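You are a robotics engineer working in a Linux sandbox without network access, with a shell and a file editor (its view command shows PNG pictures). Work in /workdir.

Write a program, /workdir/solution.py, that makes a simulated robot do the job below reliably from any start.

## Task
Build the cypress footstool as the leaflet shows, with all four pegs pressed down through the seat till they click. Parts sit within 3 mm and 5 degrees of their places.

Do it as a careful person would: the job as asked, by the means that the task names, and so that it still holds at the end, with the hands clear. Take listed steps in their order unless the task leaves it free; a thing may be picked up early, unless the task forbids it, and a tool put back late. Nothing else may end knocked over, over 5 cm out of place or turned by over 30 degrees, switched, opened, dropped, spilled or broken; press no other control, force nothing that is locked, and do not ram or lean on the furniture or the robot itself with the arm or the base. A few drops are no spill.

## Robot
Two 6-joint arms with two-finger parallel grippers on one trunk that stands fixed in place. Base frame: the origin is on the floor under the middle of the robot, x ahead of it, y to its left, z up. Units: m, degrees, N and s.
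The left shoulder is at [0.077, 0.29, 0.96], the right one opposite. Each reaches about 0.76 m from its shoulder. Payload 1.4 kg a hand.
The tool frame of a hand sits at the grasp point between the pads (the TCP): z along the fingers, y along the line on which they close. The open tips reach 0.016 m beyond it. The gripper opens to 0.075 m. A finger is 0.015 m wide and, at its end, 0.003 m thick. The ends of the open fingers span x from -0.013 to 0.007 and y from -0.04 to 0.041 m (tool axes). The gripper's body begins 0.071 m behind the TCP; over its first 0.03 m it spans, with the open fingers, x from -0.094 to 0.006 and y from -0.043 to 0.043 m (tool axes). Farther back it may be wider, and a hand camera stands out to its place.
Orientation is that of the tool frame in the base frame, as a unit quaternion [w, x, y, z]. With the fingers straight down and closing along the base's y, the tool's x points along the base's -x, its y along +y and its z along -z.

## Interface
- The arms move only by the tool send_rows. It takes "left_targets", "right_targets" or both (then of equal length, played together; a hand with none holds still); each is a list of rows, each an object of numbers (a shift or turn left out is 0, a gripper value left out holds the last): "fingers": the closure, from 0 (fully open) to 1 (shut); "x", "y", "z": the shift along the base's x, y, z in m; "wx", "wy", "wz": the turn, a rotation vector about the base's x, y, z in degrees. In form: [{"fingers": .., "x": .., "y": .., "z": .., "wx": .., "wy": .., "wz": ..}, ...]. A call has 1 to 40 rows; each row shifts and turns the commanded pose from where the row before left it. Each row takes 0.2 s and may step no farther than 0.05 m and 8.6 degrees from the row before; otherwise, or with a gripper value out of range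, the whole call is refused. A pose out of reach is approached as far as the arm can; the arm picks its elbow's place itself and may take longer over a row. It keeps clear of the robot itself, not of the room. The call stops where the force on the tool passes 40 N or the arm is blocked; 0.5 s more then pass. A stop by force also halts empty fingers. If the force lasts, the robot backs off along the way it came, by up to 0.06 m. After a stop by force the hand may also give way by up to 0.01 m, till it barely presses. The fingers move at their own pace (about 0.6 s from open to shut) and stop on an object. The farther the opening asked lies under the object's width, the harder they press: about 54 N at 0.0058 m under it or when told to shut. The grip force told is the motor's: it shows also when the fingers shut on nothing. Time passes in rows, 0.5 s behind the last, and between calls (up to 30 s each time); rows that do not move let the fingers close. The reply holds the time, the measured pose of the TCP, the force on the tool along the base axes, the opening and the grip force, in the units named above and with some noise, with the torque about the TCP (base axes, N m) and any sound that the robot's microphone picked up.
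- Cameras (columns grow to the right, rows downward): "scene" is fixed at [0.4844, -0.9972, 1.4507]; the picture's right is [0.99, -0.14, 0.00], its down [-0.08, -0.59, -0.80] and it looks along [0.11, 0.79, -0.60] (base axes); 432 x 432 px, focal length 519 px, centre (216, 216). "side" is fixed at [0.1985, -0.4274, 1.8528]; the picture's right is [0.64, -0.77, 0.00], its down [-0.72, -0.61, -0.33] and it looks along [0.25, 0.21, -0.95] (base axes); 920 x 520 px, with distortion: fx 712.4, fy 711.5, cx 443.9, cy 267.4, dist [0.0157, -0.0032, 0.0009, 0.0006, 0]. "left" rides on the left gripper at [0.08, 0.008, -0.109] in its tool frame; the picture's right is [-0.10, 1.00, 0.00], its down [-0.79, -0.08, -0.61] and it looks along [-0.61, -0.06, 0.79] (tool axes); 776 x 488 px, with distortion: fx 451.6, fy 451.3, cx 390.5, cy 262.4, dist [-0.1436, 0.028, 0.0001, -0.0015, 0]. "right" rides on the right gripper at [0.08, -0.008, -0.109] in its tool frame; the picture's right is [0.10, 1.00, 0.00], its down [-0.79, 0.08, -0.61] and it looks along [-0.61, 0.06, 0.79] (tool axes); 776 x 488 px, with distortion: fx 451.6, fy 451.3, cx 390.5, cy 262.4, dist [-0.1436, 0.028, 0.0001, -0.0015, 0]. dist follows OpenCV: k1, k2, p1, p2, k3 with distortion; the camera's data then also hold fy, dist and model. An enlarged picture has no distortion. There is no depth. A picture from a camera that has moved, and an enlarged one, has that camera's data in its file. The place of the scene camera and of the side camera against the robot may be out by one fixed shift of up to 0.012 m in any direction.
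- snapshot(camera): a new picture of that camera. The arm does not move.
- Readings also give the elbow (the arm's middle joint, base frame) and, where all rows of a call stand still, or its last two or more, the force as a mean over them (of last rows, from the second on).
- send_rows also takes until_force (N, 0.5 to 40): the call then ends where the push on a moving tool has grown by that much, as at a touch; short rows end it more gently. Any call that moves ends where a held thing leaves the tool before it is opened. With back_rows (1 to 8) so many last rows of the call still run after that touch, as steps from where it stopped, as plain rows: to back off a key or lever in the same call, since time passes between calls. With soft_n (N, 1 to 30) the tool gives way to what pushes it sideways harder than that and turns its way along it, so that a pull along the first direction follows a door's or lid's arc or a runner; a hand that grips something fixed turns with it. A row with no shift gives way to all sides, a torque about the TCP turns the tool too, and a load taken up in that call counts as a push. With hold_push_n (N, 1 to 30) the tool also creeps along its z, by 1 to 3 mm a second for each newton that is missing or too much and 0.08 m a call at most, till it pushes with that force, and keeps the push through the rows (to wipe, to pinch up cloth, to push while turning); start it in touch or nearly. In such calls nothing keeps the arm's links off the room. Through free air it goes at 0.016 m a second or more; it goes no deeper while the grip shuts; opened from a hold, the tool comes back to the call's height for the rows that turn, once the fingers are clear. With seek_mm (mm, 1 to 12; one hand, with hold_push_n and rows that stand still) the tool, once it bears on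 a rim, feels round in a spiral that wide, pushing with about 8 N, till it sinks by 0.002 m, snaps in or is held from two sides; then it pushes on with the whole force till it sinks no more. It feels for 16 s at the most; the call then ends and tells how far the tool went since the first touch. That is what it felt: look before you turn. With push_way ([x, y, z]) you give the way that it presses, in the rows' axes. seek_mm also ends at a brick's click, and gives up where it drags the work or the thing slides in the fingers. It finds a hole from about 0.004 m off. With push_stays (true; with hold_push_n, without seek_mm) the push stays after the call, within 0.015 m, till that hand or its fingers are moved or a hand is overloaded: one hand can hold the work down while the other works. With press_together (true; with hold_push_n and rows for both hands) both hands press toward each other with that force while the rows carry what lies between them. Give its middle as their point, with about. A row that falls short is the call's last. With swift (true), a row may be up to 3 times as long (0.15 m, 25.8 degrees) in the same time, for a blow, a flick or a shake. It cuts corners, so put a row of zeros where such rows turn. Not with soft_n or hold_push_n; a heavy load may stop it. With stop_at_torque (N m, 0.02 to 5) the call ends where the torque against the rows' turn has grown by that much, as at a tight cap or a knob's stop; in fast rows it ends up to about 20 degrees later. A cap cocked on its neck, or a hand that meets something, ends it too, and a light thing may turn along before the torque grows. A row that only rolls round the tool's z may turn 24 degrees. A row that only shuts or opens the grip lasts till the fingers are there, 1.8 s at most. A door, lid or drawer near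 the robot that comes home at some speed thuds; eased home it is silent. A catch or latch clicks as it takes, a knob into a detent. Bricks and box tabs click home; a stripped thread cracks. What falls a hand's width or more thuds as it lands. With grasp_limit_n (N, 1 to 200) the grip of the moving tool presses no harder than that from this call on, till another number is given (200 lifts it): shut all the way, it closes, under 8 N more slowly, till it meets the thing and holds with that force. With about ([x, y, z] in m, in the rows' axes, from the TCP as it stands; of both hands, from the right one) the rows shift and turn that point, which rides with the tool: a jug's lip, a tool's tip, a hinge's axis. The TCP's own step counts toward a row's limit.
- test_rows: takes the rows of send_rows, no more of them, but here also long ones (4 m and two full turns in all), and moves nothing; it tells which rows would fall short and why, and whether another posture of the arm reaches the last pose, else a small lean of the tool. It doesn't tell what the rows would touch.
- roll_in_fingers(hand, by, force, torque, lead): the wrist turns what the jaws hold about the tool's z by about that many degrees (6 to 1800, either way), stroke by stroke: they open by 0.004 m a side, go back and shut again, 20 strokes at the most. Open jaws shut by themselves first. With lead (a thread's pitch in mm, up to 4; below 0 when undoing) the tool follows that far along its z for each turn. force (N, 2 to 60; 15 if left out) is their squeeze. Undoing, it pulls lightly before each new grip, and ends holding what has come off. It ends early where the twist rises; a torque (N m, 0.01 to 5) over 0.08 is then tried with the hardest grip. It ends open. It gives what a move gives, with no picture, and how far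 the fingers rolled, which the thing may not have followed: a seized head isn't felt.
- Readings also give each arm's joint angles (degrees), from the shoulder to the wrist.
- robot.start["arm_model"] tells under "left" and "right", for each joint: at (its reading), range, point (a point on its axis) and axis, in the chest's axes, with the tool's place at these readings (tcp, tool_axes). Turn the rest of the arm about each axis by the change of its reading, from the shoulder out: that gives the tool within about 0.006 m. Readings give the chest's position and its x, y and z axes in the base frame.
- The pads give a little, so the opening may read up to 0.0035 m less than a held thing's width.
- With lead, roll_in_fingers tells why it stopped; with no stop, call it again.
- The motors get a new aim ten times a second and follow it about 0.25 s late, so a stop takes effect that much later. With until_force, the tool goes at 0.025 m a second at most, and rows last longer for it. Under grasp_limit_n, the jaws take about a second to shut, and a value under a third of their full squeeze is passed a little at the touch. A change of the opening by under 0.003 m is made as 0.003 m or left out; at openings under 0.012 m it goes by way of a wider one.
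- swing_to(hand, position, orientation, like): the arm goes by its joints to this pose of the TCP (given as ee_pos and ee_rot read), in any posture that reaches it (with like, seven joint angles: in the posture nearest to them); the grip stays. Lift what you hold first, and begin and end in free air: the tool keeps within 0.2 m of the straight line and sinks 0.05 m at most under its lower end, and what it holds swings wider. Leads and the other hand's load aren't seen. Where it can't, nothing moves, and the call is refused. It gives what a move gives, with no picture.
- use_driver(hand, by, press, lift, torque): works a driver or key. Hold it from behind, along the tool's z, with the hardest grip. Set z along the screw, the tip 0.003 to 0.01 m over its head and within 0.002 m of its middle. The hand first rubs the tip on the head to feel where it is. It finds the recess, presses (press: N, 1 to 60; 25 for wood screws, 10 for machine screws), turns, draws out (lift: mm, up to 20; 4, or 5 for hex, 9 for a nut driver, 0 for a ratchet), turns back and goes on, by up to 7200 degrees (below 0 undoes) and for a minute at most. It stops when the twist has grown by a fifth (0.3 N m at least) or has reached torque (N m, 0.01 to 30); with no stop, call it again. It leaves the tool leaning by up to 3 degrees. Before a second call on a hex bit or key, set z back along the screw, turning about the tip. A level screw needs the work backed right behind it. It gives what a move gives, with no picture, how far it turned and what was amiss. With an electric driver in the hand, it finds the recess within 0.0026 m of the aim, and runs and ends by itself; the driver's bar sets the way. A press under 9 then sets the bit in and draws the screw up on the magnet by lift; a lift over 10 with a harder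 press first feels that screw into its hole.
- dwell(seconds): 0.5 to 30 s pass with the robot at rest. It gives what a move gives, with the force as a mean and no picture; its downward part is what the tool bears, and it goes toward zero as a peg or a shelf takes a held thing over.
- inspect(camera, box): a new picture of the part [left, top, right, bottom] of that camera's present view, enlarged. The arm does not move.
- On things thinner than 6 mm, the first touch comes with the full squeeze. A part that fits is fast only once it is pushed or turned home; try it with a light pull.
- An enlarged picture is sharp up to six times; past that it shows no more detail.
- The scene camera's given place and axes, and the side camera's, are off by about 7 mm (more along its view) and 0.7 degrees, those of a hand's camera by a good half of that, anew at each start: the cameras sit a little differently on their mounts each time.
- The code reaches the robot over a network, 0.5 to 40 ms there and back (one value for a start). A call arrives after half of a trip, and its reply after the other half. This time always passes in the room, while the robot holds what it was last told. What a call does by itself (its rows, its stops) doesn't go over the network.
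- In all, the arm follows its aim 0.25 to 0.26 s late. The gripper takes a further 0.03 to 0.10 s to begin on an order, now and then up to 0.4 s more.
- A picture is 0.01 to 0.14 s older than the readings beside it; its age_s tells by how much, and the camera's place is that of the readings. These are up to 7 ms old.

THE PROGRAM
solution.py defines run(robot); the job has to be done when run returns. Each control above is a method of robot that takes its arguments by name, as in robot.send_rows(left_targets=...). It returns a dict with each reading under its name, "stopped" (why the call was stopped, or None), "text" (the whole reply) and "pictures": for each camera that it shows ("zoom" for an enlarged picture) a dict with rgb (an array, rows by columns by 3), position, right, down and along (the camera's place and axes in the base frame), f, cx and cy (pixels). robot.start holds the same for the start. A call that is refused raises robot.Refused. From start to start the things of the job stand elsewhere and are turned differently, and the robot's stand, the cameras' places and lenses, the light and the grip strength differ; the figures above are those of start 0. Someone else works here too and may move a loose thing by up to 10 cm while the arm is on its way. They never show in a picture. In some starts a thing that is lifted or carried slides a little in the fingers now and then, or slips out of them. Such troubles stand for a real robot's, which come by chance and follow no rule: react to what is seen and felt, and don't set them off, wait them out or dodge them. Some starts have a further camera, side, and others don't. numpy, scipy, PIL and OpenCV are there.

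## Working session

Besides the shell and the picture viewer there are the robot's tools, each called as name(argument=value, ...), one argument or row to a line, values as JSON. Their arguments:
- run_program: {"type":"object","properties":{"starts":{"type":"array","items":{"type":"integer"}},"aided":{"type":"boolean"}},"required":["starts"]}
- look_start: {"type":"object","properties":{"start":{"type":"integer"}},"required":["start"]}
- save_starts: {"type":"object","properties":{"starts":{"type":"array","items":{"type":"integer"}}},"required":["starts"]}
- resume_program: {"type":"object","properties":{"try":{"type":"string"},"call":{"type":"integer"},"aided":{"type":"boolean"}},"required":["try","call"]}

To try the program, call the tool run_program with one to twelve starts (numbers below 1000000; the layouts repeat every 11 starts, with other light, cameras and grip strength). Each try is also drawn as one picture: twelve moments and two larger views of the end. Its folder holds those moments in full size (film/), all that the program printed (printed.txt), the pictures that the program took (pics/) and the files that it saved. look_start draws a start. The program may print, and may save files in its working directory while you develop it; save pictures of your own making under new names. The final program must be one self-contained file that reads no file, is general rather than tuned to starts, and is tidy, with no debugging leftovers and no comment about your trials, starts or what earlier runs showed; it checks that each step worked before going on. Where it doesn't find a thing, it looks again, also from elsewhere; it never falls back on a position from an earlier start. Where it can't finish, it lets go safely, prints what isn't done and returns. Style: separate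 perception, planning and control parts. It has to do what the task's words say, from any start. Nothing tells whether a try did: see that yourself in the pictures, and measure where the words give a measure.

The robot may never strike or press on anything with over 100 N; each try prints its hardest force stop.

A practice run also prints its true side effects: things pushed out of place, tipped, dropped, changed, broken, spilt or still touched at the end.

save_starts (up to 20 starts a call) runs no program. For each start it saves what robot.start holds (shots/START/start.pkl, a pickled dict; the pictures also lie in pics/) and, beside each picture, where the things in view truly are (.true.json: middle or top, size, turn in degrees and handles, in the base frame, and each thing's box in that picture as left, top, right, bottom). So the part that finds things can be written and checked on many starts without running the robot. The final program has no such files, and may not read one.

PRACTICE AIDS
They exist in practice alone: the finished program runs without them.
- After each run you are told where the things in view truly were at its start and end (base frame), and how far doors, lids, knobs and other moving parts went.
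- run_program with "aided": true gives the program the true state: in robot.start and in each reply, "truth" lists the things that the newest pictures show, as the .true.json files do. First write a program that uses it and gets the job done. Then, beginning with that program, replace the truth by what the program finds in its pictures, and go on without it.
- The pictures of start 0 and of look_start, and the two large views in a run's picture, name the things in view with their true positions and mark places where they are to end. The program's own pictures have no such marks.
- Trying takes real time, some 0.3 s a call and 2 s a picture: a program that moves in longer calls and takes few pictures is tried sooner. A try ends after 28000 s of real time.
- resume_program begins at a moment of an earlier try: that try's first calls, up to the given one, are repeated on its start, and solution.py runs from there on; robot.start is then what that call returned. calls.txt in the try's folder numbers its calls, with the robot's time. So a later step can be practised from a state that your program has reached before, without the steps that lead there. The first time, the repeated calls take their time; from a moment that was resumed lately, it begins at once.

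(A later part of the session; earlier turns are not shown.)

View /workdir/view/m1.png

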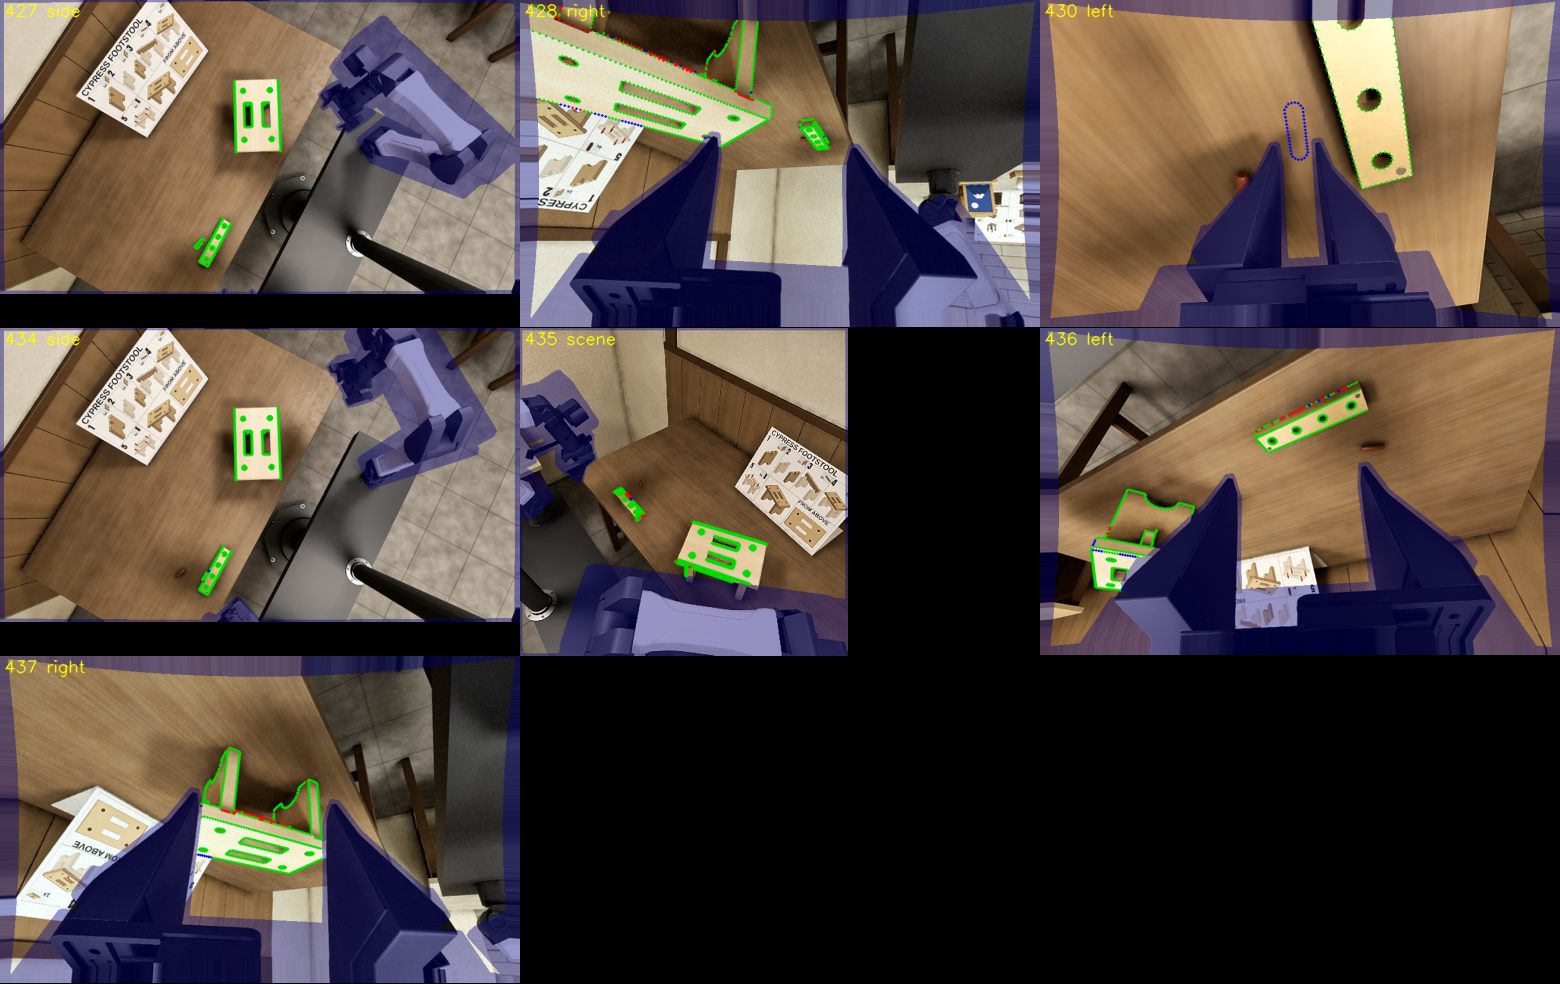

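```bash
cd /workdir; cat src/h_control.py src/g2_moves.py
```

```text
# ======================================================================================
# Control, first part: moving an arm.
# ======================================================================================

ROWS_PER_CALL = 40
PUSH_STEP, BLOCKED, HARDEST_PUSH = 5.0, 20.0, 34.0  # N
HELD_UP = 0.0045  # a tool that stays this far above where it is sent rests on something


class Mishap(Exception):
    """A step did not go as planned; the job looks round and plans again."""


class Dropped(Mishap):
    def __init__(self, body):
        super().__init__(f"the {NAMES[body.shape]} slipped out of the fingers")
        self.body = body


def eased(poses, longest, widest):
    """Poses along a finely given path, one a row, setting off and arriving gently."""
    efforts = [max(step / longest, spin / widest) for step, spin in itertools.starmap(distance, zip(poses, poses[1:]))]
    done = np.r_[0, np.cumsum(efforts)]
    speeds = np.ones(math.ceil(done[-1] + 1.8))
    speeds[[1, -2]] = 0.75
    speeds[[0, -1]] = 0.35
    places = np.interp(np.cumsum(speeds) / speeds.sum() * done[-1], done, np.arange(len(poses)))
    return [between(poses[k], poses[k + 1], place - k) for place, k in zip(places, np.minimum(places.astype(int), len(poses) - 2))]


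def slowed(hand, readings):
    """All but the first of some tool poses, with more between them near a straight elbow, where the hand strays if it is hurried."""
    bends = np.radians(solve_joints(hand, np.array(readings))[:, 2]) + math.atan2(*FOREARM)
    counts = np.nan_to_num(np.abs(np.diff(1 / np.sin(bends.clip(0.25, np.pi / 2)))) / 0.1).astype(int) + 1
    return [between(first, second, (k + 1) / count) for first, second, count in zip(readings, readings[1:], counts) for k in range(count)]


class Mover:
    """Turns true poses of a tool into rows, and keeps the arm's readings up to date."""

    def __init__(self, robot):
        self.robot = robot

    def send(self, arm, readings, opening=None, origin=None, **options):
        """Plays tool poses, given as they will be read; origin is the last one played, if the tool was held off it."""
        origin = arm.reading if origin is None else origin
        readings = slowed(arm.hand, [origin, *readings])
        rows = [dict(zip(("x", "y", "z", "wx", "wy", "wz"), np.concatenate(difference(*pair)).tolist()))
                for pair in zip([origin, *readings], readings)]
        if opening is not None:
            rows[0]["fingers"] = float(np.clip(1 - opening / FULL_OPENING, 0, 1))
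        for first in range(0, len(rows), ROWS_PER_CALL):
            try:
                reply = self.robot.send_rows(**{arm.hand + "_targets": rows[first:first + ROWS_PER_CALL]}, **options)
            except self.robot.Refused as refusal:
                raise Mishap(f"a move was refused: {refusal}") from refusal
            arm.read(reply)
            if reply["stopped"]:
                break
        if arm.load is not None and ("left the tool" in (reply["stopped"] or "") or arm.opening < arm.grip.width - 0.007):
            body, arm.load = arm.load, None
            raise Dropped(body)
        if "out of reach" in reply["text"] and distance(arm.reading, readings[-1])[0] > 0.004:
            arm.failures.append(solve_joints(arm.hand, readings[-1]))
            raise Mishap(f"the {arm.hand} arm fell short of its aim")
        return reply

    def set_opening(self, arm, opening, **options):
        return self.send(arm, [arm.reading], opening, **options)

    def follow(self, arm, corners, opening=None):
        """Goes through these joint readings in free air."""
        pace = (0.045, 8.0) if arm.load is None else (0.022, 6.5)
        readings = [reading for pair in zip([arm.joints, *corners], corners) for reading in eased(tool_pose(arm.hand, np.linspace(*pair, 25)), *pace)]
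        reply = self.send(arm, readings, opening)
        if reply["stopped"] or distance(arm.reading, readings[-1])[0] > 0.02:
            raise Mishap(f"the {arm.hand} arm did not arrive: {reply['stopped']}")

    def reading_for(self, arm, tool):
        joints = arm.solve(tool)
        if joint_room(joints) < -5:
            arm.failures.append(arm.joints)
            raise Mishap(f"the {arm.hand} arm cannot reach its aim")
        return tool_pose(arm.hand, joints)

    def slide(self, arm, tools, step=0.015, **options):
        """Goes straight to a true pose, or through several; gives the reply."""
        stops, readings = [self.reading_for(arm, tool) for tool in np.reshape(tools, (-1, 4, 4))], []
        for start, goal in zip([arm.reading, *stops], stops):
            length, angle = distance(start, goal)
            count = math.ceil(max(length / step, angle / 5, 1))
            readings += [between(start, goal, (k + 1) / count) for k in range(count)]
        return self.send(arm, readings, **options)

    def settle(self, arm, tool, within, points=np.zeros((1, 3)), tries=4):
        """Goes straight through free air, and corrects till some points of the tool are read this near to their aims.

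        Gives False, and takes its push back, if the tool comes to rest on something.
        """
        lag = 0.0
        for k in range(tries):
            aim = between(arm.tool.pose, tool, 0.6 if k else 1.0)
            wary = {"until_force": BLOCKED} if arm.tool.pose[2, 3] - tool[2, 3] > 0.015 else {}
            reply = self.slide(arm, aim, **wary)
            if reply["stopped"]:
                raise Mishap(f"the {arm.hand} arm was stopped: {reply['stopped']}")
            lag += arm.tool.pose[2, 3] - aim[2, 3]
            if lag > HELD_UP:
                self.slide(arm, raised(arm.tool.pose, lag))
                return False
            if miss(arm.tool.pose, tool, points) < within:
                break
        return True

    def push_down(self, arm, tip, deepest):
        """Pushes straight down with a point of the tool, a little harder each time, till it clicks or goes no further.

        The soft joints would let the tip skid, so they are sent further by as much as they give. Tells whether it clicked.
        """
        start, sent, idle_force = arm.tool.pose, arm.reading, arm.force[2]
        force, clicked = 0.0, False

        def loaded(force):
            joints = arm.solve(raised(start, arm.tool.pose[2, 3] - start[2, 3]))
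            return tool_pose(arm.hand, joints + joint_give(arm.hand, joints, tip, -force * Z))

        def bear(force):
            wanted = loaded(force)
            rows = math.ceil(distance(sent, wanted)[0] / 0.004) + 1
            return wanted, self.send(arm, [between(sent, wanted, (k + 1) / rows) for k in range(rows)] + [wanted] * 2, origin=sent)

        skid = norm((carry(loaded(PUSH_STEP), tip) - carry(loaded(0.0), tip))[:2])
        step = PUSH_STEP * np.clip(0.002 / max(skid, 1e-6), 0.5, 1)
        for _ in range(40):
            force = min(force, max(arm.force[2] - idle_force, 0) + 0.4 * step) + step
            sent, reply = bear(force)
            home, clicked = clicked, clicked or any(sound in str(reply.get("heard")) for sound in ("click", "snap"))
            strayed = norm((carry(arm.tool.pose, tip) - carry(start, tip))[:2]) > 0.005
            if reply["stopped"]:
                return clicked
            if home or strayed or max(force, arm.force[2]) > HARDEST_PUSH or arm.tool.pose[2, 3] < start[2, 3] - deepest:
                break
        bear(0.0)
        return clicked

    def lower(self, arm, depth, force, step=0.001):
        """Goes straight down till it meets this force; gives the reply."""
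        return self.slide(arm, raised(arm.tool.pose, -depth), step, until_force=force)
# ======================================================================================
# Planning, second part: where to build, and which hand takes what where.
# A layout maps bodies to poses; a site is the pose of the finished stool.
# ======================================================================================

STOOL_ROOM = Shape([(STOOL.low, STOOL.high)])
PEG_STARTED = 0.011  # how deep a peg is put into its hole before it is let go
PEG_POSES = np.array([upright(0, 0, PEG_LONG / 2 - PEG_STARTED, yaw) @ pose(turn(X, flip)) for yaw in range(0, 360, 15) for flip in (0, 180)])
LEG_FIT, PART_FIT = (0.0014, 0.8), (0.0025, 2.0)  # m and degrees by which the second leg and other boards may be off
LIFT = 0.022
RISE = {LEG: LIFT, RAIL: 0.064, SEAT: 0.03, PEG: 0.028}  # how far above its place in the stool a part is first brought
LEAST_CLEARANCE, EASY_CLEARANCE = 0.001, 0.012
SKEWS = np.array([pose(turn(X, degrees)) for degrees in (0, 22, -22)])  # the pads square a lying peg that is taken askew
ASKEW = 0.5  # the cost of that
HAND_OVER = 1.2  # the cost of putting a thing down and taking it again
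JIGGLE = 0.012  # more than the rail lets a leg slide along its groove


@dataclass
class Step:
    """A part that still has to go into the stool, with the places (in the stool's frame) that would do."""

    body: Body
    places: list

    def goals(self, site):
        """Pairs of a place's number and a pose of the part there."""
        ways = PEG_POSES if self.body.shape is PEG else [np.eye(4), HALF_TURN]
        return [(k, site @ place @ way) for k, place in enumerate(self.places) for way in ways]


@dataclass
class Move:
    """One arm takes a body to a goal: into the stool if place is given, else to a spot on the table."""

    arm: Arm
    body: Body
    grip: Grip
    goal: np.ndarray
    cost: float
    place: np.ndarray = None

    def tools(self):
        return [self.grip.hover(self.body.pose), self.grip.hover(self.goal), self.goal @ self.grip.tool]


@dataclass
class Drag:
    """One arm hooks its shut fingers into a slot of the seat and draws it over the table."""

    arm: Arm
    body: Body
    hook: np.ndarray  # the tool in the seat's frame
    pull: np.ndarray  # in the seat's frame
    goal: np.ndarray
    cost: float

    def tools(self):
        return [self.body.pose @ self.hook, self.goal @ self.hook]


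@dataclass
class Shove:
    """One arm grips the stool by its seat and slides it through some poses."""

    arm: Arm
    body: Body
    grip: Grip
    goals: list

    def tools(self):
        return [self.grip.hover(self.body.pose), self.goals[-1] @ self.grip.tool]


@dataclass
class Press:
    """One arm pushes a peg home with its shut fingers."""

    arm: Arm
    body: Body
    rotation: np.ndarray
    tip: np.ndarray  # the point of the tool that bears on the peg


class NoPlan(Exception):
    pass


def standing(layout, *without):
    return [(body.shape, where) for body, where in layout.items() if body not in without]


def without_pegs(layout):
    return {body: where for body, where in layout.items() if body.shape is not PEG}


def stretches(poses):
    """How far out each arm, the left and the right, has to reach to some poses."""
    return np.array([np.hypot(poses[..., 0, 3] - SWING_AXIS[0], poses[..., 1, 3] - side * SWING_AXIS[1]) for side in SIDES.values()])


def crowding(clearance):
    return np.inf if clearance < LEAST_CLEARANCE else 0.5 * max(0.0, 1 - clearance / EASY_CLEARANCE)


@cache
def grip_tables(shape):
    grips = GRIPS[shape]
    return (np.array([grip.tool for grip in grips]), np.array([grip.hover(np.eye(4)) for grip in grips]),
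            np.array([grip.cost for grip in grips]))


def grip_reach(arm, shape, poses, rise):
    """For each pose of a part and each grip, the cost of reaching it there, over it and lifted."""
    tools, hovers, _ = grip_tables(shape)
    poses = np.asarray(poses)
    costs = np.full((len(poses), len(tools)), np.inf)
    at, grip = np.nonzero(poses[:, 2, :3] @ tools[:, :3, 2].T < -0.6)
    worst = np.zeros(len(at))
    for frames, lift in ((tools, rise), (hovers, 0.0), (tools, 0.0)):
        reached = poses[at] @ frames[grip]
        reached[:, 2, 3] += lift
        worst = np.maximum(worst, reach_costs(arm, reached))
        at, grip, worst = (column[np.isfinite(worst)] for column in (at, grip, worst))
    costs[at, grip] = worst
    return costs


def grip_crowding(arm, grip, where, obstacles):
    return crowding(arm_clearance(arm, [where @ grip.tool, grip.hover(where)], grip.opening, obstacles))


def cheapest(costs, extra, tries=60):
    """The index and sum for which costs plus a slowly computed extra is least; (None, infinity) if there is none."""
    best, least = None, np.inf
    for flat in np.argsort(costs, axis=None)[:tries]:
        index = np.unravel_index(flat, costs.shape)
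        if costs[index] >= least:
            break
        total = costs[index] + extra(*index)
        if total < least:
            best, least = index, total
    return best, least


def footprints(shape, poses):
    """Points over the outline of a part, on the table, for each of its poses."""
    poses, shares = np.asarray(poses), np.linspace(0, 1, 12)[:, None]
    loops = shape.corners[[[0, 1, 3, 2, 0], [0, 1, 5, 4, 0], [0, 2, 6, 4, 0]]]
    outlines = np.array([np.vstack([a + shares * (b - a) for a, b in zip(loop, loop[1:])]) for loop in loops])
    points = spread_over(poses, outlines[np.abs(poses[:, 2, :3]).argmax(1)])
    points[..., 2] = TABLE + 0.004
    return points


def floor_gaps(shape, poses, obstacles):
    """How far a part at each pose stands from the nearest of the obstacles."""
    poses = np.asarray(poses)
    gaps = clearances(footprints(shape, poses), obstacles).min(1)
    for other, where in obstacles:
        local = np.einsum("nij,ni->nj", poses[:, :3, :3], np.r_[carry(where, other.middle)[:2], TABLE] - poses[:, :3, 3])
        gaps[((local > shape.low - 0.01) & (local < shape.high + 0.01)).all(1)] = 0
    return gaps


class Planner:
    def __init__(self, arms, table):
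        self.arms, self.table = arms, table
        self.spots = {}

    def _edge_costs(self, x, height):
        """What it costs to hold a peg this high and this near to the table's edge, where it would be lost if it slipped."""
        return 2.5 * self.table.brink(x, height)

    def _site_costs(self, sites):
        """The cost of holes that lie near the table's edge, or too far out for a hand to press from straight above."""
        holes = sites[:, None] @ HOLE_PLACES
        far = np.interp(stretches(holes).min(0), (0.48, 0.535, 0.635), (0.0, 0.66, 6.0))
        return (far + self._edge_costs(holes[..., 0, 3], STOOL.high[2])).sum(1)

    def choose_site(self, layout, parts):
        """The site that needs the fewest and easiest moves, and the legs in the order in which to place them."""
        legs, rail, seat, pegs = parts
        grid = itertools.product(np.arange(0.3, 0.58, 0.02), np.arange(-0.4, 0.41, 0.025), range(0, 180, 15))
        sites = [upright(x, y, TABLE, yaw) for x, y, yaw in grid]
        sites += [layout[leg] @ place for leg in legs if layout[leg][2, 2] > 0.99 for place in LEG_PLACES]
        sites = np.array(sites)
        fixtures = [(body.shape, where) for body, where in layout.items() if body.shape not in GRIPS]
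        sites = sites[self.table.holds(footprints(STOOL, sites), 0.005) & (floor_gaps(STOOL, sites, fixtures) > 0.015)]
< truncated lines 338-448 >
... {**layout, stool: swept[-1]}
            try:
                shove = self._shove(layout, stool, [goal])
                *_, last = self.plan(moved, goal, [step])
                self.plan_press(moved, step.body, goal @ last.place)
                return shove
            except NoPlan:
                continue
        raise NoPlan("a peg lies where no hand can take it")

    def jiggle(self, layout, stool):
        """A slide of the seat to and fro along its grooves, so that a peg finds the hole of a leg that has stayed behind."""
        return self._shove(layout, stool, [layout[stool] @ shift(y=side * JIGGLE) for side in (1, -1)])

    def _shove(self, layout, stool, goals):
        costs = np.array([self._taking(arm, layout, stool) + grip_reach(arm, STOOL, goals, LIFT).max(0) for arm in self.arms])
        best, _ = cheapest(costs + grip_tables(STOOL)[2],
                           lambda arm, grip: grip_crowding(self.arms[arm], GRIPS[STOOL][grip], goals[-1], standing(layout, stool)))
        if best is None:
            raise NoPlan("no hand can slide the stool")
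        return Shove(self.arms[best[0]], stool, GRIPS[STOOL][best[1]], goals)

    def plan_press(self, layout, peg, hole):
        """The way to press a peg home that is the most upright and loads the wrist the least."""
        options = []
        for arm, facing, lean in itertools.product(self.arms, range(0, 360, 15), (0, 6, 12, 18, 24, 30, 36, 42, -8)):
            rotation, tip = pointing(facing, lean), np.array([0.0045 * np.clip(lean / 10, -1, 1), 0, FINGER_REACH])
            tools = np.array([pose(rotation, carry(hole, Z * height) - rotation @ tip) for height in (0.0, PEG_LONG)])
            cost = reach_costs(arm, tools).max() + abs(lean) / 40
            if np.isfinite(cost):
                joints = arm.solve(tools[0])
                cost += norm(joint_give(arm.hand, joints, tip, -4 * Z)[3:]) + np.abs(joints - arm.joints).sum() / 900
            options.append((cost, tools, Press(arm, peg, rotation, tip)))
        obstacles = standing(layout, peg)
        best, _ = cheapest(np.array([option[0] for option in options]),
                           lambda k: crowding(arm_clearance(options[k][2].arm, raised(options[k][1], 0.016), 0.0, obstacles)))
        if best is None:
            raise NoPlan("no hand can press a peg home")
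        return options[best[0]][2]

    @staticmethod
    def _done(layout, moves):
        for move in moves:
            yield move
            layout[move.body] = move.goal

    @staticmethod
    def _built(site, steps):
        """The parts that these steps will have added to the stool."""
        return [(step.body.shape, site @ step.places[0]) for step in steps if step.body.shape is not PEG]

    def _making_room(self, layout, site, steps):
        """Yields the moves that draw the seat near and clear the site, from the top down, as far as there are free spots by now."""
        for k, step in enumerate(steps):
            yield from self._done(layout, self._draw_near(layout, site, step.body, self._built(site, steps[:k])))
        staying = {body: where for body, where in layout.items() if all(body is not step.body for step in steps)}
        for k, step in sorted(enumerate(steps), key=lambda entry: -max(layout[entry[1].body][2, 3], TABLE + 0.07)):
            later, built = {**staying, step.body: layout[step.body]}, self._built(site, steps[:k])
            if self._in_the_way(later, step.body, built):
                moves = self._detour(layout, site, step, built, np.inf)
                if not moves and self._in_the_way(later, step.body, built[:1]):
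                    raise NoPlan(f"the {NAMES[step.body.shape]} cannot be moved out of the way")
                yield from self._done(layout, moves)

    def _in_the_way(self, layout, body, built):
        """Whether a body lies where some parts are to be built, or could not be taken once they are."""
        if not built:
            return False
        if floor_gaps(body.shape, [layout[body]], shadows(built))[0] < 0.008:
            return True
        return not self._can_take(layout, body, built) and self._can_take(layout, body)

    def _can_take(self, layout, body, more=()):
        return any(np.isfinite(self._taking(arm, layout, body, more)).any() for arm in self.arms)

    def _taking(self, arm, layout, body, more=(), slanted=False):
        """For each grip, the cost of taking a body from where it is."""
        return self._taking_askew(arm, layout, body, more, slanted).min(0)

    @staticmethod
    def _taking_askew(arm, layout, body, more=(), slanted=False):
        """The same for each skew of the hand that will do for this body."""
        grips, where = GRIPS[body.shape], layout[body]
        skews = SKEWS if body.shape is PEG and not on_end(where) else SKEWS[:1]
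        costs = grip_reach(arm, body.shape, where @ skews, LIFT)
        costs[1:] += [ASKEW if grip.opening - grip.width > 0.019 else np.inf for grip in grips]
        obstacles = standing(layout, body) + list(more)
        if body.shape is PEG and where[2, 3] > TABLE + PEG_THICK:
            where = raised(where, 0.008)
        for way, k in np.argwhere(np.isfinite(costs)):
            useful = (abs(grips[k].tool[2, 2]) > 0.6 or not slanted) and (way == 0 or costs[way, k] < costs[0, k])
            costs[way, k] += grip_crowding(arm, grips[k], where @ skews[way], obstacles) if useful else np.inf
        return costs

    def _move(self, arm, layout, body, grip_number, *outcome):
        skew = SKEWS[self._taking_askew(arm, layout, body)[:, grip_number].argmin()]
        grip = GRIPS[body.shape][grip_number]
        return Move(arm, body, replace(grip, tool=skew @ grip.tool), *outcome)

    @staticmethod
    def _putting(arm, site, step, obstacles):
        """For each grip, the cost of putting a part into the stool."""
        shape, goals = step.body.shape, [goal for _, goal in step.goals(site)]
        return [cheapest(costs, lambda goal: grip_crowding(arm, grip, goals[goal], obstacles), 12)[1]
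                for grip, costs in zip(GRIPS[shape], grip_reach(arm, shape, goals, RISE[shape]).T)]

    def _direct(self, layout, site, step):
        """The best move that takes a part straight into the stool, if there is one. Holes that are hard for the other hand go first."""
        body, grips = step.body, GRIPS[step.body.shape]
        numbers, goals = zip(*step.goals(site))
        obstacles = standing(layout, body)
        puts = np.array([grip_reach(arm, body.shape, goals, RISE[body.shape]) for arm in self.arms])
        takes = np.array([self._taking(arm, layout, body) if np.isfinite(put).any() else put[0] for arm, put in zip(self.arms, puts)])
        about_turns = [metres < 0.05 and degrees > 170 for metres, degrees in (distance(layout[body], goal) for goal in goals)]
        costs = puts + takes[:, None] + grip_tables(body.shape)[2] + 1 + np.c_[about_turns]
        urgency = 6 * (body.shape is PEG) * (stretches(np.array(goals))[::-1] - 0.45).clip(0)
        best, cost = cheapest(costs - urgency[..., None],
                              lambda arm, goal, grip: grip_crowding(self.arms[arm], grips[grip], goals[goal], obstacles))
        if best is None:
            return None
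        arm, goal, grip = best
        return self._move(self.arms[arm], layout, body, grip, goals[goal], cost + urgency[arm, goal], step.places[numbers[goal]])

    def _spots(self, shape, fallen):
        """Poses on the table at which a part may be put down, and what each grip costs each arm there."""
        if (shape, fallen) not in self.spots:
            rests = [turn(Y, 90)] if shape is PEG else [np.eye(3)]
            if fallen:
                rests += [rotation for rest in FALLEN[shape] for rotation in (rest[:3, :3], rest[:3, :3].T)]
            rests = [shift(*-(rest @ shape.middle) * [1, 1, 0]) @ levelled(shape, pose(rest)) for rest in rests]
            grid = itertools.product(np.arange(0.28, 0.62, 0.025), np.arange(-0.45, 0.46, 0.03 + 0.015 * fallen), range(0, 360, 20))
            spots = (np.array([upright(x, y, 0, yaw) for x, y, yaw in grid])[:, None] @ np.array(rests)).reshape(-1, 4, 4)
            spots = spots[self.table.holds(footprints(shape, spots), 0.03 if shape is PEG else 0.01)]
            self.spots[shape, fallen] = spots, np.array([grip_reach(arm, shape, spots, LIFT) for arm in self.arms])
        return self.spots[shape, fallen]

    def _detour(self, layout, site, step, built, limit):
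        """Moves that leave a part where a hand can take it straight into the stool, once these parts are built."""
        body = step.body
        moves = self._draw_near(layout, site, body, built) or self._hand_over(layout, site, step, built, limit)
        if moves or body.shape is PEG or np.isfinite(limit):
            return moves
        moves = self._hand_over(without_pegs(layout), site, step, built, limit)
        return moves and self._after_clearing(layout, site, moves[0], [(body.shape, moves[0].goal)], 0.016)

    def _after_clearing(self, layout, site, move, needed, gap):
        """A move, after those that take away what lies within a gap of the room it needs; nothing unless all that is pegs."""
        moves, cleared = [], dict(layout)
        blocking = [body for body in layout if body is not move.body and floor_gaps(body.shape, [layout[body]], needed)[0] < gap]
        if any(body.shape is not PEG for body in blocking):
            return []
        for peg in blocking:
            moves += self._done(cleared, self._hand_over(cleared, site, Step(peg, HOLE_PLACES), [(STOOL_ROOM, site), *needed], np.inf))
        return moves + [move] if len(moves) == len(blocking) else []

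    def _hand_over(self, layout, site, step, built, limit):
        """The move, if one costs less than the limit, that puts a part down on a free spot from which it can go into the stool."""
        body, grips = step.body, GRIPS[step.body.shape]
        grip_costs = grip_tables(body.shape)[2]
        takes = np.array([self._taking(arm, layout, body) for arm in self.arms]) + grip_costs / 2
        others = standing(layout, body)
        puts = np.array([self._putting(arm, site, step, built or others) for arm in self.arms]) + grip_costs
        fallen = bool(body.shape is not PEG and layout[body][2, 2] < 0.9)
        spots, reach = self._spots(body.shape, fallen)
        usable = np.flatnonzero(np.isfinite(reach + takes[:, None]).any((0, 2)) & np.isfinite(reach + puts[:, None]).any((0, 2)) | fallen)
        gaps = floor_gaps(body.shape, spots[usable], others + built + [(STOOL_ROOM, site)])
        spots, reach, gaps = spots[usable[gaps > 0.015]], reach[:, usable[gaps > 0.015]], gaps[gaps > 0.015]
        if len(spots) == 0:
            return []
        for _ in range(2 * fallen):
            onward = (reach + puts[:, None]).min((0, 2)) + HAND_OVER
            puts = np.minimum(puts, (reach + onward[:, None]).min(1) + grip_costs / 2)
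        downs, ups = reach + takes[:, None], 2 * reach + puts[:, None]
        for options, obstacles in ((ups, others + built), (downs, others)):
            spot, grip = np.nonzero(np.isfinite(options).any(0))
            blocked = clearances(spread_over(spots[spot] @ grip_tables(body.shape)[0][grip], HAND_CORNERS), obstacles).min(1) < 0.012
            options[:, spot[blocked], grip[blocked]] = np.inf
        costs = downs.min((0, 2)) + ups.min((0, 2)) + 12 * np.maximum(0.045 - gaps, 0)
        costs += 0.5 * np.linalg.norm(spots[:, :2, 3] - layout[body][:2, 3], axis=1)
        costs += (body.shape is PEG) * self._edge_costs(spots[:, 0, 3] - PEG_LONG / 2, 0.06)
        chosen = {}

        def crowding_at(spot):
            extra = 0
            for options, obstacles, weight in ((ups, others + built, 2), (downs, others, 1)):
                chosen[spot], cost = cheapest(options[:, spot], lambda arm, k: weight * grip_crowding(self.arms[arm], grips[k], spots[spot], obstacles), 6)
                extra += cost - options[:, spot].min()
                if np.isinf(extra):
                    break
            return extra

        best, cost = cheapest(costs, crowding_at, 40)
        if best is None or cost + HAND_OVER + 1 >= limit:
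            return []
        arm, grip = chosen[best[0]]
        return [self._move(self.arms[arm], layout, body, grip, spots[best[0]], HAND_OVER + downs[arm, best[0], grip])]

    def _drags(self, layout, seat):
        """Yields, for a seat that no hand can grip, the drags that would change this if no pegs were in the way; the easiest first."""
        if seat.shape is not SEAT or self._can_take(layout, seat):
            return
        where, boards, drags = layout[seat], standing(without_pegs(layout), seat), []
        for arm, (hook, way), length in itertools.product(self.arms, seat_hooks(), (0.06, 0.09, 0.12, 0.15)):
            goal = where @ shift(*way * length)
            tools = np.array([where @ hook, goal @ hook])
            cost = reach_costs(arm, np.vstack([tools, raised(tools, 0.03)])).max() + 3 * length - hook[2, 2]
            drags += [Drag(arm, seat, hook, way * length, goal, cost)] * bool(np.isfinite(cost))
        for drag in sorted(drags, key=lambda drag: drag.cost):
            if (grip_reach(drag.arm, SEAT, [drag.goal], LIFT)[0] + grip_tables(SEAT)[2]).min() <= 0.75:
                if arm_clearance(drag.arm, drag.tools(), 0.0, boards) >= EASY_CLEARANCE:
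                    yield drag

    def _draw_near(self, layout, site, body, built):
        """Moves that drag a seat that is out of reach to where it can be gripped, after taking away the pegs in its way."""
        for drag in self._drags(layout, body):
            swept = [(SEAT, between(layout[body], drag.goal, share)) for share in (0.35, 0.7, 1.0)]
            if floor_gaps(SEAT, [drag.goal], shadows(built))[0] >= 0.02 and (moves := self._after_clearing(layout, site, drag, swept, 0.006)):
                return moves
        return []


@cache
def seat_hooks():
    """Poses of shut fingers in a slot of the seat, each with a way in which they can draw it."""
    hooks = []
    skin, room = hand_skin(0.0)
    slants = [(lean, 0) for lean in (0, 15, 30, 40)] + [(0, side * roll) for roll in (15, 30, 40) for side in (-1, 1)]
    for side, facing, (lean, roll) in itertools.product((-1, 1), range(0, 360, 30), slants):
        rotation = pointing(facing, lean, roll)
        tips = skin @ rotation.T
        tips = tips[tips[:, 2] < tips[:, 2].min() + 0.015]
        middle = (tips.min(0) + tips.max(0)) / 2
        for x, way in ((0.0, side * Y), (-0.02, -X), (0.02, X)):
            hook = pose(rotation, (x - middle[0], side * (SLOT_INNER + SLOT_OUTER) / 2 - middle[1], SEAT_THICK - 0.012 - tips[:, 2].min()))
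            if rotation[:, 2] @ way < 0.1 and (clearances(carry(hook, skin), [(SEAT, np.eye(4))]) >= room).all():
                hooks.append((hook, way))
    return hooks
```

```bash
cd /workdir; awk '/def choose_site/{f=1} /def jiggle/{f=0} f' src/g2_moves.py | tail -n +9; cat dev/mc.py; grep -n "PEG_LOOSE\|^SLOT\|SLOT_" src/b_parts.py | head
```

```text
        sites = sites[self.table.holds(footprints(STOOL, sites), 0.005) & (floor_gaps(STOOL, sites, fixtures) > 0.015)]
        outcomes = []
        for tried, (site, order) in enumerate(self._rank(layout, parts, sites)):
            if len(outcomes) >= 5 - tried // 12 and outcomes:
                break
            steps = [Step(leg, [place]) for leg, place in order] + [Step(rail, [RAIL_PLACE]), Step(seat, [SEAT_PLACE])]
            steps = [step for step in steps if not is_at(layout[step.body], site @ step.places[0], *LEG_FIT)]
            try:
                moves = list(self.plan(layout, site, steps + [Step(peg, HOLE_PLACES) for peg in pegs]))
                for hole in site @ np.array(HOLE_PLACES):
                    self.plan_press({}, None, hole)
            except NoPlan:
                continue
            outcomes.append((sum(move.cost for move in moves) + self._site_costs(site[None])[0], site, order))
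        if not outcomes:
            raise NoPlan("there is no place to build that the arms can serve")
        return min(outcomes, key=lambda outcome: outcome[0])[1:]

    def _rank(self, layout, parts, sites):
        """Promising sites, with the legs' places, by a rough cost that looks at reach alone; first some that differ from each other."""
        legs, rail, seat, pegs = parts
        holes = np.stack([[grip_reach(arm, PEG, (sites[:, None] @ hole @ PEG_POSES[::2]).reshape(-1, 4, 4), RISE[PEG])
                           .reshape(len(sites), -1).min(1) for arm in self.arms] for hole in HOLE_PLACES])
        served = np.isfinite(holes.min(1)).all(0)
        sites, holes = sites[served], holes[..., served]
        if len(sites) == 0:
            return []
        takes = [[self._taking(arm, layout, peg, slanted=True).min() for arm in self.arms] for peg in pegs]
        takes = np.minimum(takes, HAND_OVER + 0.2)
        costs = self._site_costs(sites)
        costs += np.min([sum((holes[k] + take[:, None]).min(0) for k, take in zip(order, takes))
                        for order in itertools.permutations(range(4), len(pegs))], 0)

        drag = next(self._drags(layout, seat), None)
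        drawn = {**without_pegs(layout), seat: drag.goal} if drag else layout

        def rough(body, place):
            takes = np.array([self._taking(arm, drawn if body is seat else layout, body) for arm in self.arms])
            puts = np.array([np.minimum(*[grip_reach(arm, body.shape, sites @ place @ way, RISE[body.shape])
                                          for way in (np.eye(4), HALF_TURN)]) for arm in self.arms])
            puts = puts + grip_tables(body.shape)[2]
            detour = min(takes.min(), 1.0) + HAND_OVER * (2 if body is seat else 1)
            cost = np.minimum((puts + takes[:, None]).min((0, 2)), puts.min((0, 2)) + detour) + 1
            return np.where([is_at(layout[body], site @ place, *LEG_FIT) for site in sites] if body in legs else False, 0, cost)

        by_leg = np.array([[rough(leg, place) for place in LEG_PLACES] for leg in legs])
        pairings = np.array([by_leg[0, 0] + by_leg[1, 1], by_leg[0, 1] + by_leg[1, 0]])
        costs += pairings.min(0) + rough(rail, RAIL_PLACE) + rough(seat, SEAT_PLACE)
        for body in [rail, seat, *pegs]:
            costs += HAND_OVER * (floor_gaps(STOOL, sites, [(body.shape, layout[body])]) < 0.015)
        distinct, others = [], []
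        for k in np.argsort(costs)[:min(np.isfinite(costs).sum(), 400)]:
            alike = any(norm((sites[k] - sites[other])[:2, 3]) <= 0.035 and abs(wrap(yaw_of(sites[k]) - yaw_of(sites[other]), 180)) <= 20
                        for other in distinct)
            (others if alike else distinct).append(k)
        ranked = []
        for k in distinct[:12] + others[:20] + distinct[12:30] + others[20:50]:
            order = zip(legs, LEG_PLACES[::-1] if pairings[:, k].argmin() else LEG_PLACES)
            ranked.append((sites[k], sorted(order, key=lambda pair: norm((layout[pair[0]] - sites[k] @ pair[1])[:2, 3]))))
        return ranked

    def plan(self, layout, site, steps):
        """Yields the moves that finish the stool: the steps in their order, each after those that make room."""
        layout, steps = dict(layout), list(steps)
        while steps:
            yield from self._making_room(layout, site, steps)
            choices = [(step, self._direct(layout, site, step)) for step in (steps if steps[0].body.shape is PEG else steps[:1])]
            for step, move in sorted(choices, key=lambda pair: pair[1].cost if pair[1] else np.inf):
                moves, trial = [], dict(layout)
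                for _ in range(3):
                    cost = move.cost if move else np.inf
                    if cost < 1.4 + HAND_OVER or not (detour := self._detour(trial, site, step, [], cost)):
                        break
                    moves += self._done(trial, detour)
                    move = self._direct(trial, site, step)
                if move:
                    break
            else:
                raise NoPlan(f"no hand can bring the {NAMES[step.body.shape]} to its place")
            yield from self._done(layout, moves + [move])
            if step.body.shape is PEG:
                del layout[step.body]
            steps = [Step(other.body, [place for place in other.places if place is not move.place]) for other in steps if other is not step]

    def handiest_turn(self, layout, peg):
        """A peg on end is the same from all sides: its pose, turned so that a hand takes it most easily."""
        options = [layout[peg] @ pose(turn(Z, yaw)) for yaw in range(0, 360, 20)]
        return min(options, key=lambda where: min(self._taking(arm, {**layout, peg: where}, peg).min() for arm in self.arms))

    def way_back(self, layout, arm):
        """Where a hand can put down what it holds: where it took it from, or the nearest spot on the table that is still free."""
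        shape, origin, others = arm.load.shape, arm.origin, standing(layout, arm.load)
        if not on_table(shape, origin):
            return origin
        steps = np.linspace(-0.12, 0.12, 13)
        changes = sorted(itertools.product(steps, steps, range(-60, 61, 20)), key=lambda change: norm(np.multiply(change, [1, 1, 0.002])))
        spots = np.array([pose(turn(Z, yaw) @ origin[:3, :3], origin[:3, 3] + [x, y, 0]) for x, y, yaw in changes])
        tools = spots @ inverse(arm.in_hand)
        free = self.table.holds(footprints(shape, spots), 0.005) & (floor_gaps(shape, spots, others) > 0.003)
        free &= np.isfinite(reach_costs(arm, tools) + reach_costs(arm, raised(tools, LIFT)))
        return next((spot for spot, tool in zip(spots[free], raised(tools[free], LIFT / 2))
                     if arm_clearance(arm, [tool], arm.grip.opening, others) > LEAST_CLEARANCE), origin)

    def uncover(self, layout, stool, step):
        """A slide of the stool over the table, to where a peg that lies under it or against it can be put in."""
        where, others = layout[stool], standing(layout, stool, step.body)
        for length, way in itertools.product((0.03, 0.06, 0.09, 0.13), (90, 270, 60, 120, 240, 300, 0, 180)):
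            swept = np.array([where @ shift(*turn(Z, way)[:, 0] * length * share) for share in np.linspace(0.1, 1, 10)])
            brushed = clearances(step.body.corners, [(STOOL, passed) for passed in swept[2:]]).min() < 0.001
            if brushed or floor_gaps(STOOL, swept, others).min() < 0.005 or not self.table.holds(footprints(STOOL, swept[-1:]), 0.02)[0]:
                continue
            goal, moved = swept[-1], {**layout, stool: swept[-1]}
            try:
                shove = self._shove(layout, stool, [goal])
                *_, last = self.plan(moved, goal, [step])
                self.plan_press(moved, step.body, goal @ last.place)
                return shove
            except NoPlan:
                continue
        raise NoPlan("a peg lies where no hand can take it")

"""Planning-level Monte Carlo: python mc.py seed0 count [layouts]"""
from off import *
import contextlib, io, re
def first_state(d):
    L=open(d+'/log.txt').read().split('\n= site',1)[1]
    c=int(L.split('\n look ',1)[1].split()[0])
    job,_=load_state(f'{d}/ck/look{c}.pkl',None); Dbg.job=job; job.progress=None
    job.troubles=job.dead_ends=0
    j,views,*_=load_look(d,int(re.search(r'\n look (\d+) i?c?lr',open(d+'/log.txt').read()).group(1))); j.eyes.track(views)
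    job.eyes.table=find_table(views,job.eyes.bodies); job.planner=Planner(job.arms,job.eyes.table); Dbg.job=job
    for a in job.arms: a.failures=[]
    return job
def free(job,body,T,gap):
    return job.eyes.table.holds(footprints(body.shape,[T]),0.0)[0] and floor_gaps(body.shape,[T],standing(job.layout(),body))[0]>gap
def code(m): return m.arm.hand[0]+NAMES[m.body.shape][0].upper()+('~' if isinstance(m,Drag) else '>' if isinstance(m,Shove) else '*'*(m.place is None))
def trial(d,seed):
    R=np.random.default_rng(seed); job=first_state(d); e=job.eyes; trace=[]
    jitter=lambda T,mm,deg: pose(turn(Z,R.normal()*deg)@T[:3,:3],T[:3,3]+np.r_[R.normal(size=2)*mm/1000,0])
    for n in range(60):
        try:
            _review(job); pr=job.progress
            if len(pr.pressed)==4: return True,trace
            k,peg=next(iter(pr.filling(e.all(PEG)).items()),(None,None))
            if peg:
                m=job.planner.plan_press(job.layout(),peg,pr.holes()[k]); pr.pressed.add(k); e.retire(peg); lean=angle_between(m.rotation[:,2],-Z)
                trace.append('!%d'%round(lean) if lean>25 else ''); continue
            m=job.next_move(); job.dead_ends=0; b=m.body
        except NoPlan as x:
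            trace.append('<%s>'%x); save=f'/workdir/mc/{seed}.pkl'; pickle.dump(plain((job,None),{}),open(save,'wb'))
            try:
                with contextlib.redirect_stdout(io.StringIO()): _note(job,x)
            except Stuck: return False,trace
            for a in job.arms: a.errors[6:12]=np.radians(R.normal(size=6)*0.3)
            job.planner=Planner(job.arms,e.table); continue
        for a in job.arms: a.errors[6:12]=np.radians(R.normal(size=6)*0.3)
        if isinstance(m,Shove):
            b.pose=jitter(m.goals[-1],2,1); trace.append(code(m)); continue
        r=R.uniform()
        if r<0.06 and on_table(b.shape,b.pose):
            for _ in range(50):
                T=jitter(shift(*turn(Z,R.uniform(0,360))[:,0]*R.uniform(0.04,0.1))@b.pose,0,15)
                if free(job,b,T,0.01) and stretches(T).min()<0.63: b.pose=T; trace.append('(moved %s %s)'%(NAMES[b.shape],f_(T[:2,3],1000,0))); break
            continue
        if r<0.06+(0.06 if b.shape is PEG else 0.025) and isinstance(m,Move):
            for _ in range(80):
                p=b.pose[:2,3]+R.uniform()*(m.goal-b.pose)[:2,3]+R.normal(size=2)*(0.03 if b.shape is PEG else 0.01)
                if b.shape is PEG: T=lying_peg(*p,R.uniform(0,360))
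                else:
                    rest=FALLEN[b.shape][0] if b.shape in FALLEN and R.uniform()<0.5 else np.eye(4)
                    T=levelled(b.shape,upright(*p,0,yaw_of(b.pose)+R.normal()*30)@rest)
                if free(job,b,T,0.002): b.pose=T; b.floor=TABLE; trace.append('(dropped %s%s %s)'%(NAMES[b.shape],' flat'*bool(b.shape is not PEG and T[2,2]<0.9),f_(T[:2,3],1000,0))); break
            continue
        trace.append(code(m))
        if isinstance(m,Drag): b.pose=jitter(m.goal,6,4)
        elif m.place is None or not (pr.built or pr.stool): b.pose=jitter(m.goal,2,1.5 if b.shape is not PEG else 4)
        elif b.shape is PEG: b.pose=raised(m.goal,PEG_STARTED-PEG_LOOSE); b.floor=None
        else: b.pose=pr.frame(b.shape)@inverse(pr.site)@m.goal; b.floor=TABLE if b.shape is LEG else None
    return False,trace
if __name__=='__main__':
    import off; _review,_note=off._review,off._note
    os.makedirs('/workdir/mc',exist_ok=True)
    dirs=[d for d in sorted(glob.glob('/workdir/runs/0[12][1679]_start*')) if int(d.split('/')[-1][:3]) in (19,21,27)]
    if len(sys.argv)>3: dirs=[d for d in dirs if int(d.split('start')[-1])%11 in map(int,sys.argv[3:])]
    for seed in range(int(sys.argv[1]),int(sys.argv[1])+int(sys.argv[2])):
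        d=dirs[seed%len(dirs)]; t=time.time()
        try: ok,trace=trial(d,seed)
        except Exception: ok,trace=None,[traceback.format_exc()[-700:]]
        print(seed,d.split('/')[-1],int(d.split('start')[-1])%11,'OK' if ok else 'FAIL','%.0fs'%(time.time()-t),' '.join(filter(None,trace)),flush=True)
15:SLOT_LONG, SLOT_INNER, SLOT_OUTER = 0.084, 0.018, 0.044
147:        near, far = sorted((side * SLOT_INNER, side * SLOT_OUTER))
148:        x = SLOT_LONG / 2
153:    x, y = SLOT_LONG / 2, SEAT_WIDE / 2
154:    spans = [(-end, -y, -x, y), (x, -y, end, y), (-end, -y, end, -SLOT_OUTER), (-end, SLOT_OUTER, end, y),
155:             (-end, -SLOT_INNER, end, SLOT_INNER)]
180:PEG_LOOSE = 0.0225  # how deep a peg drops into its hole by itself
```

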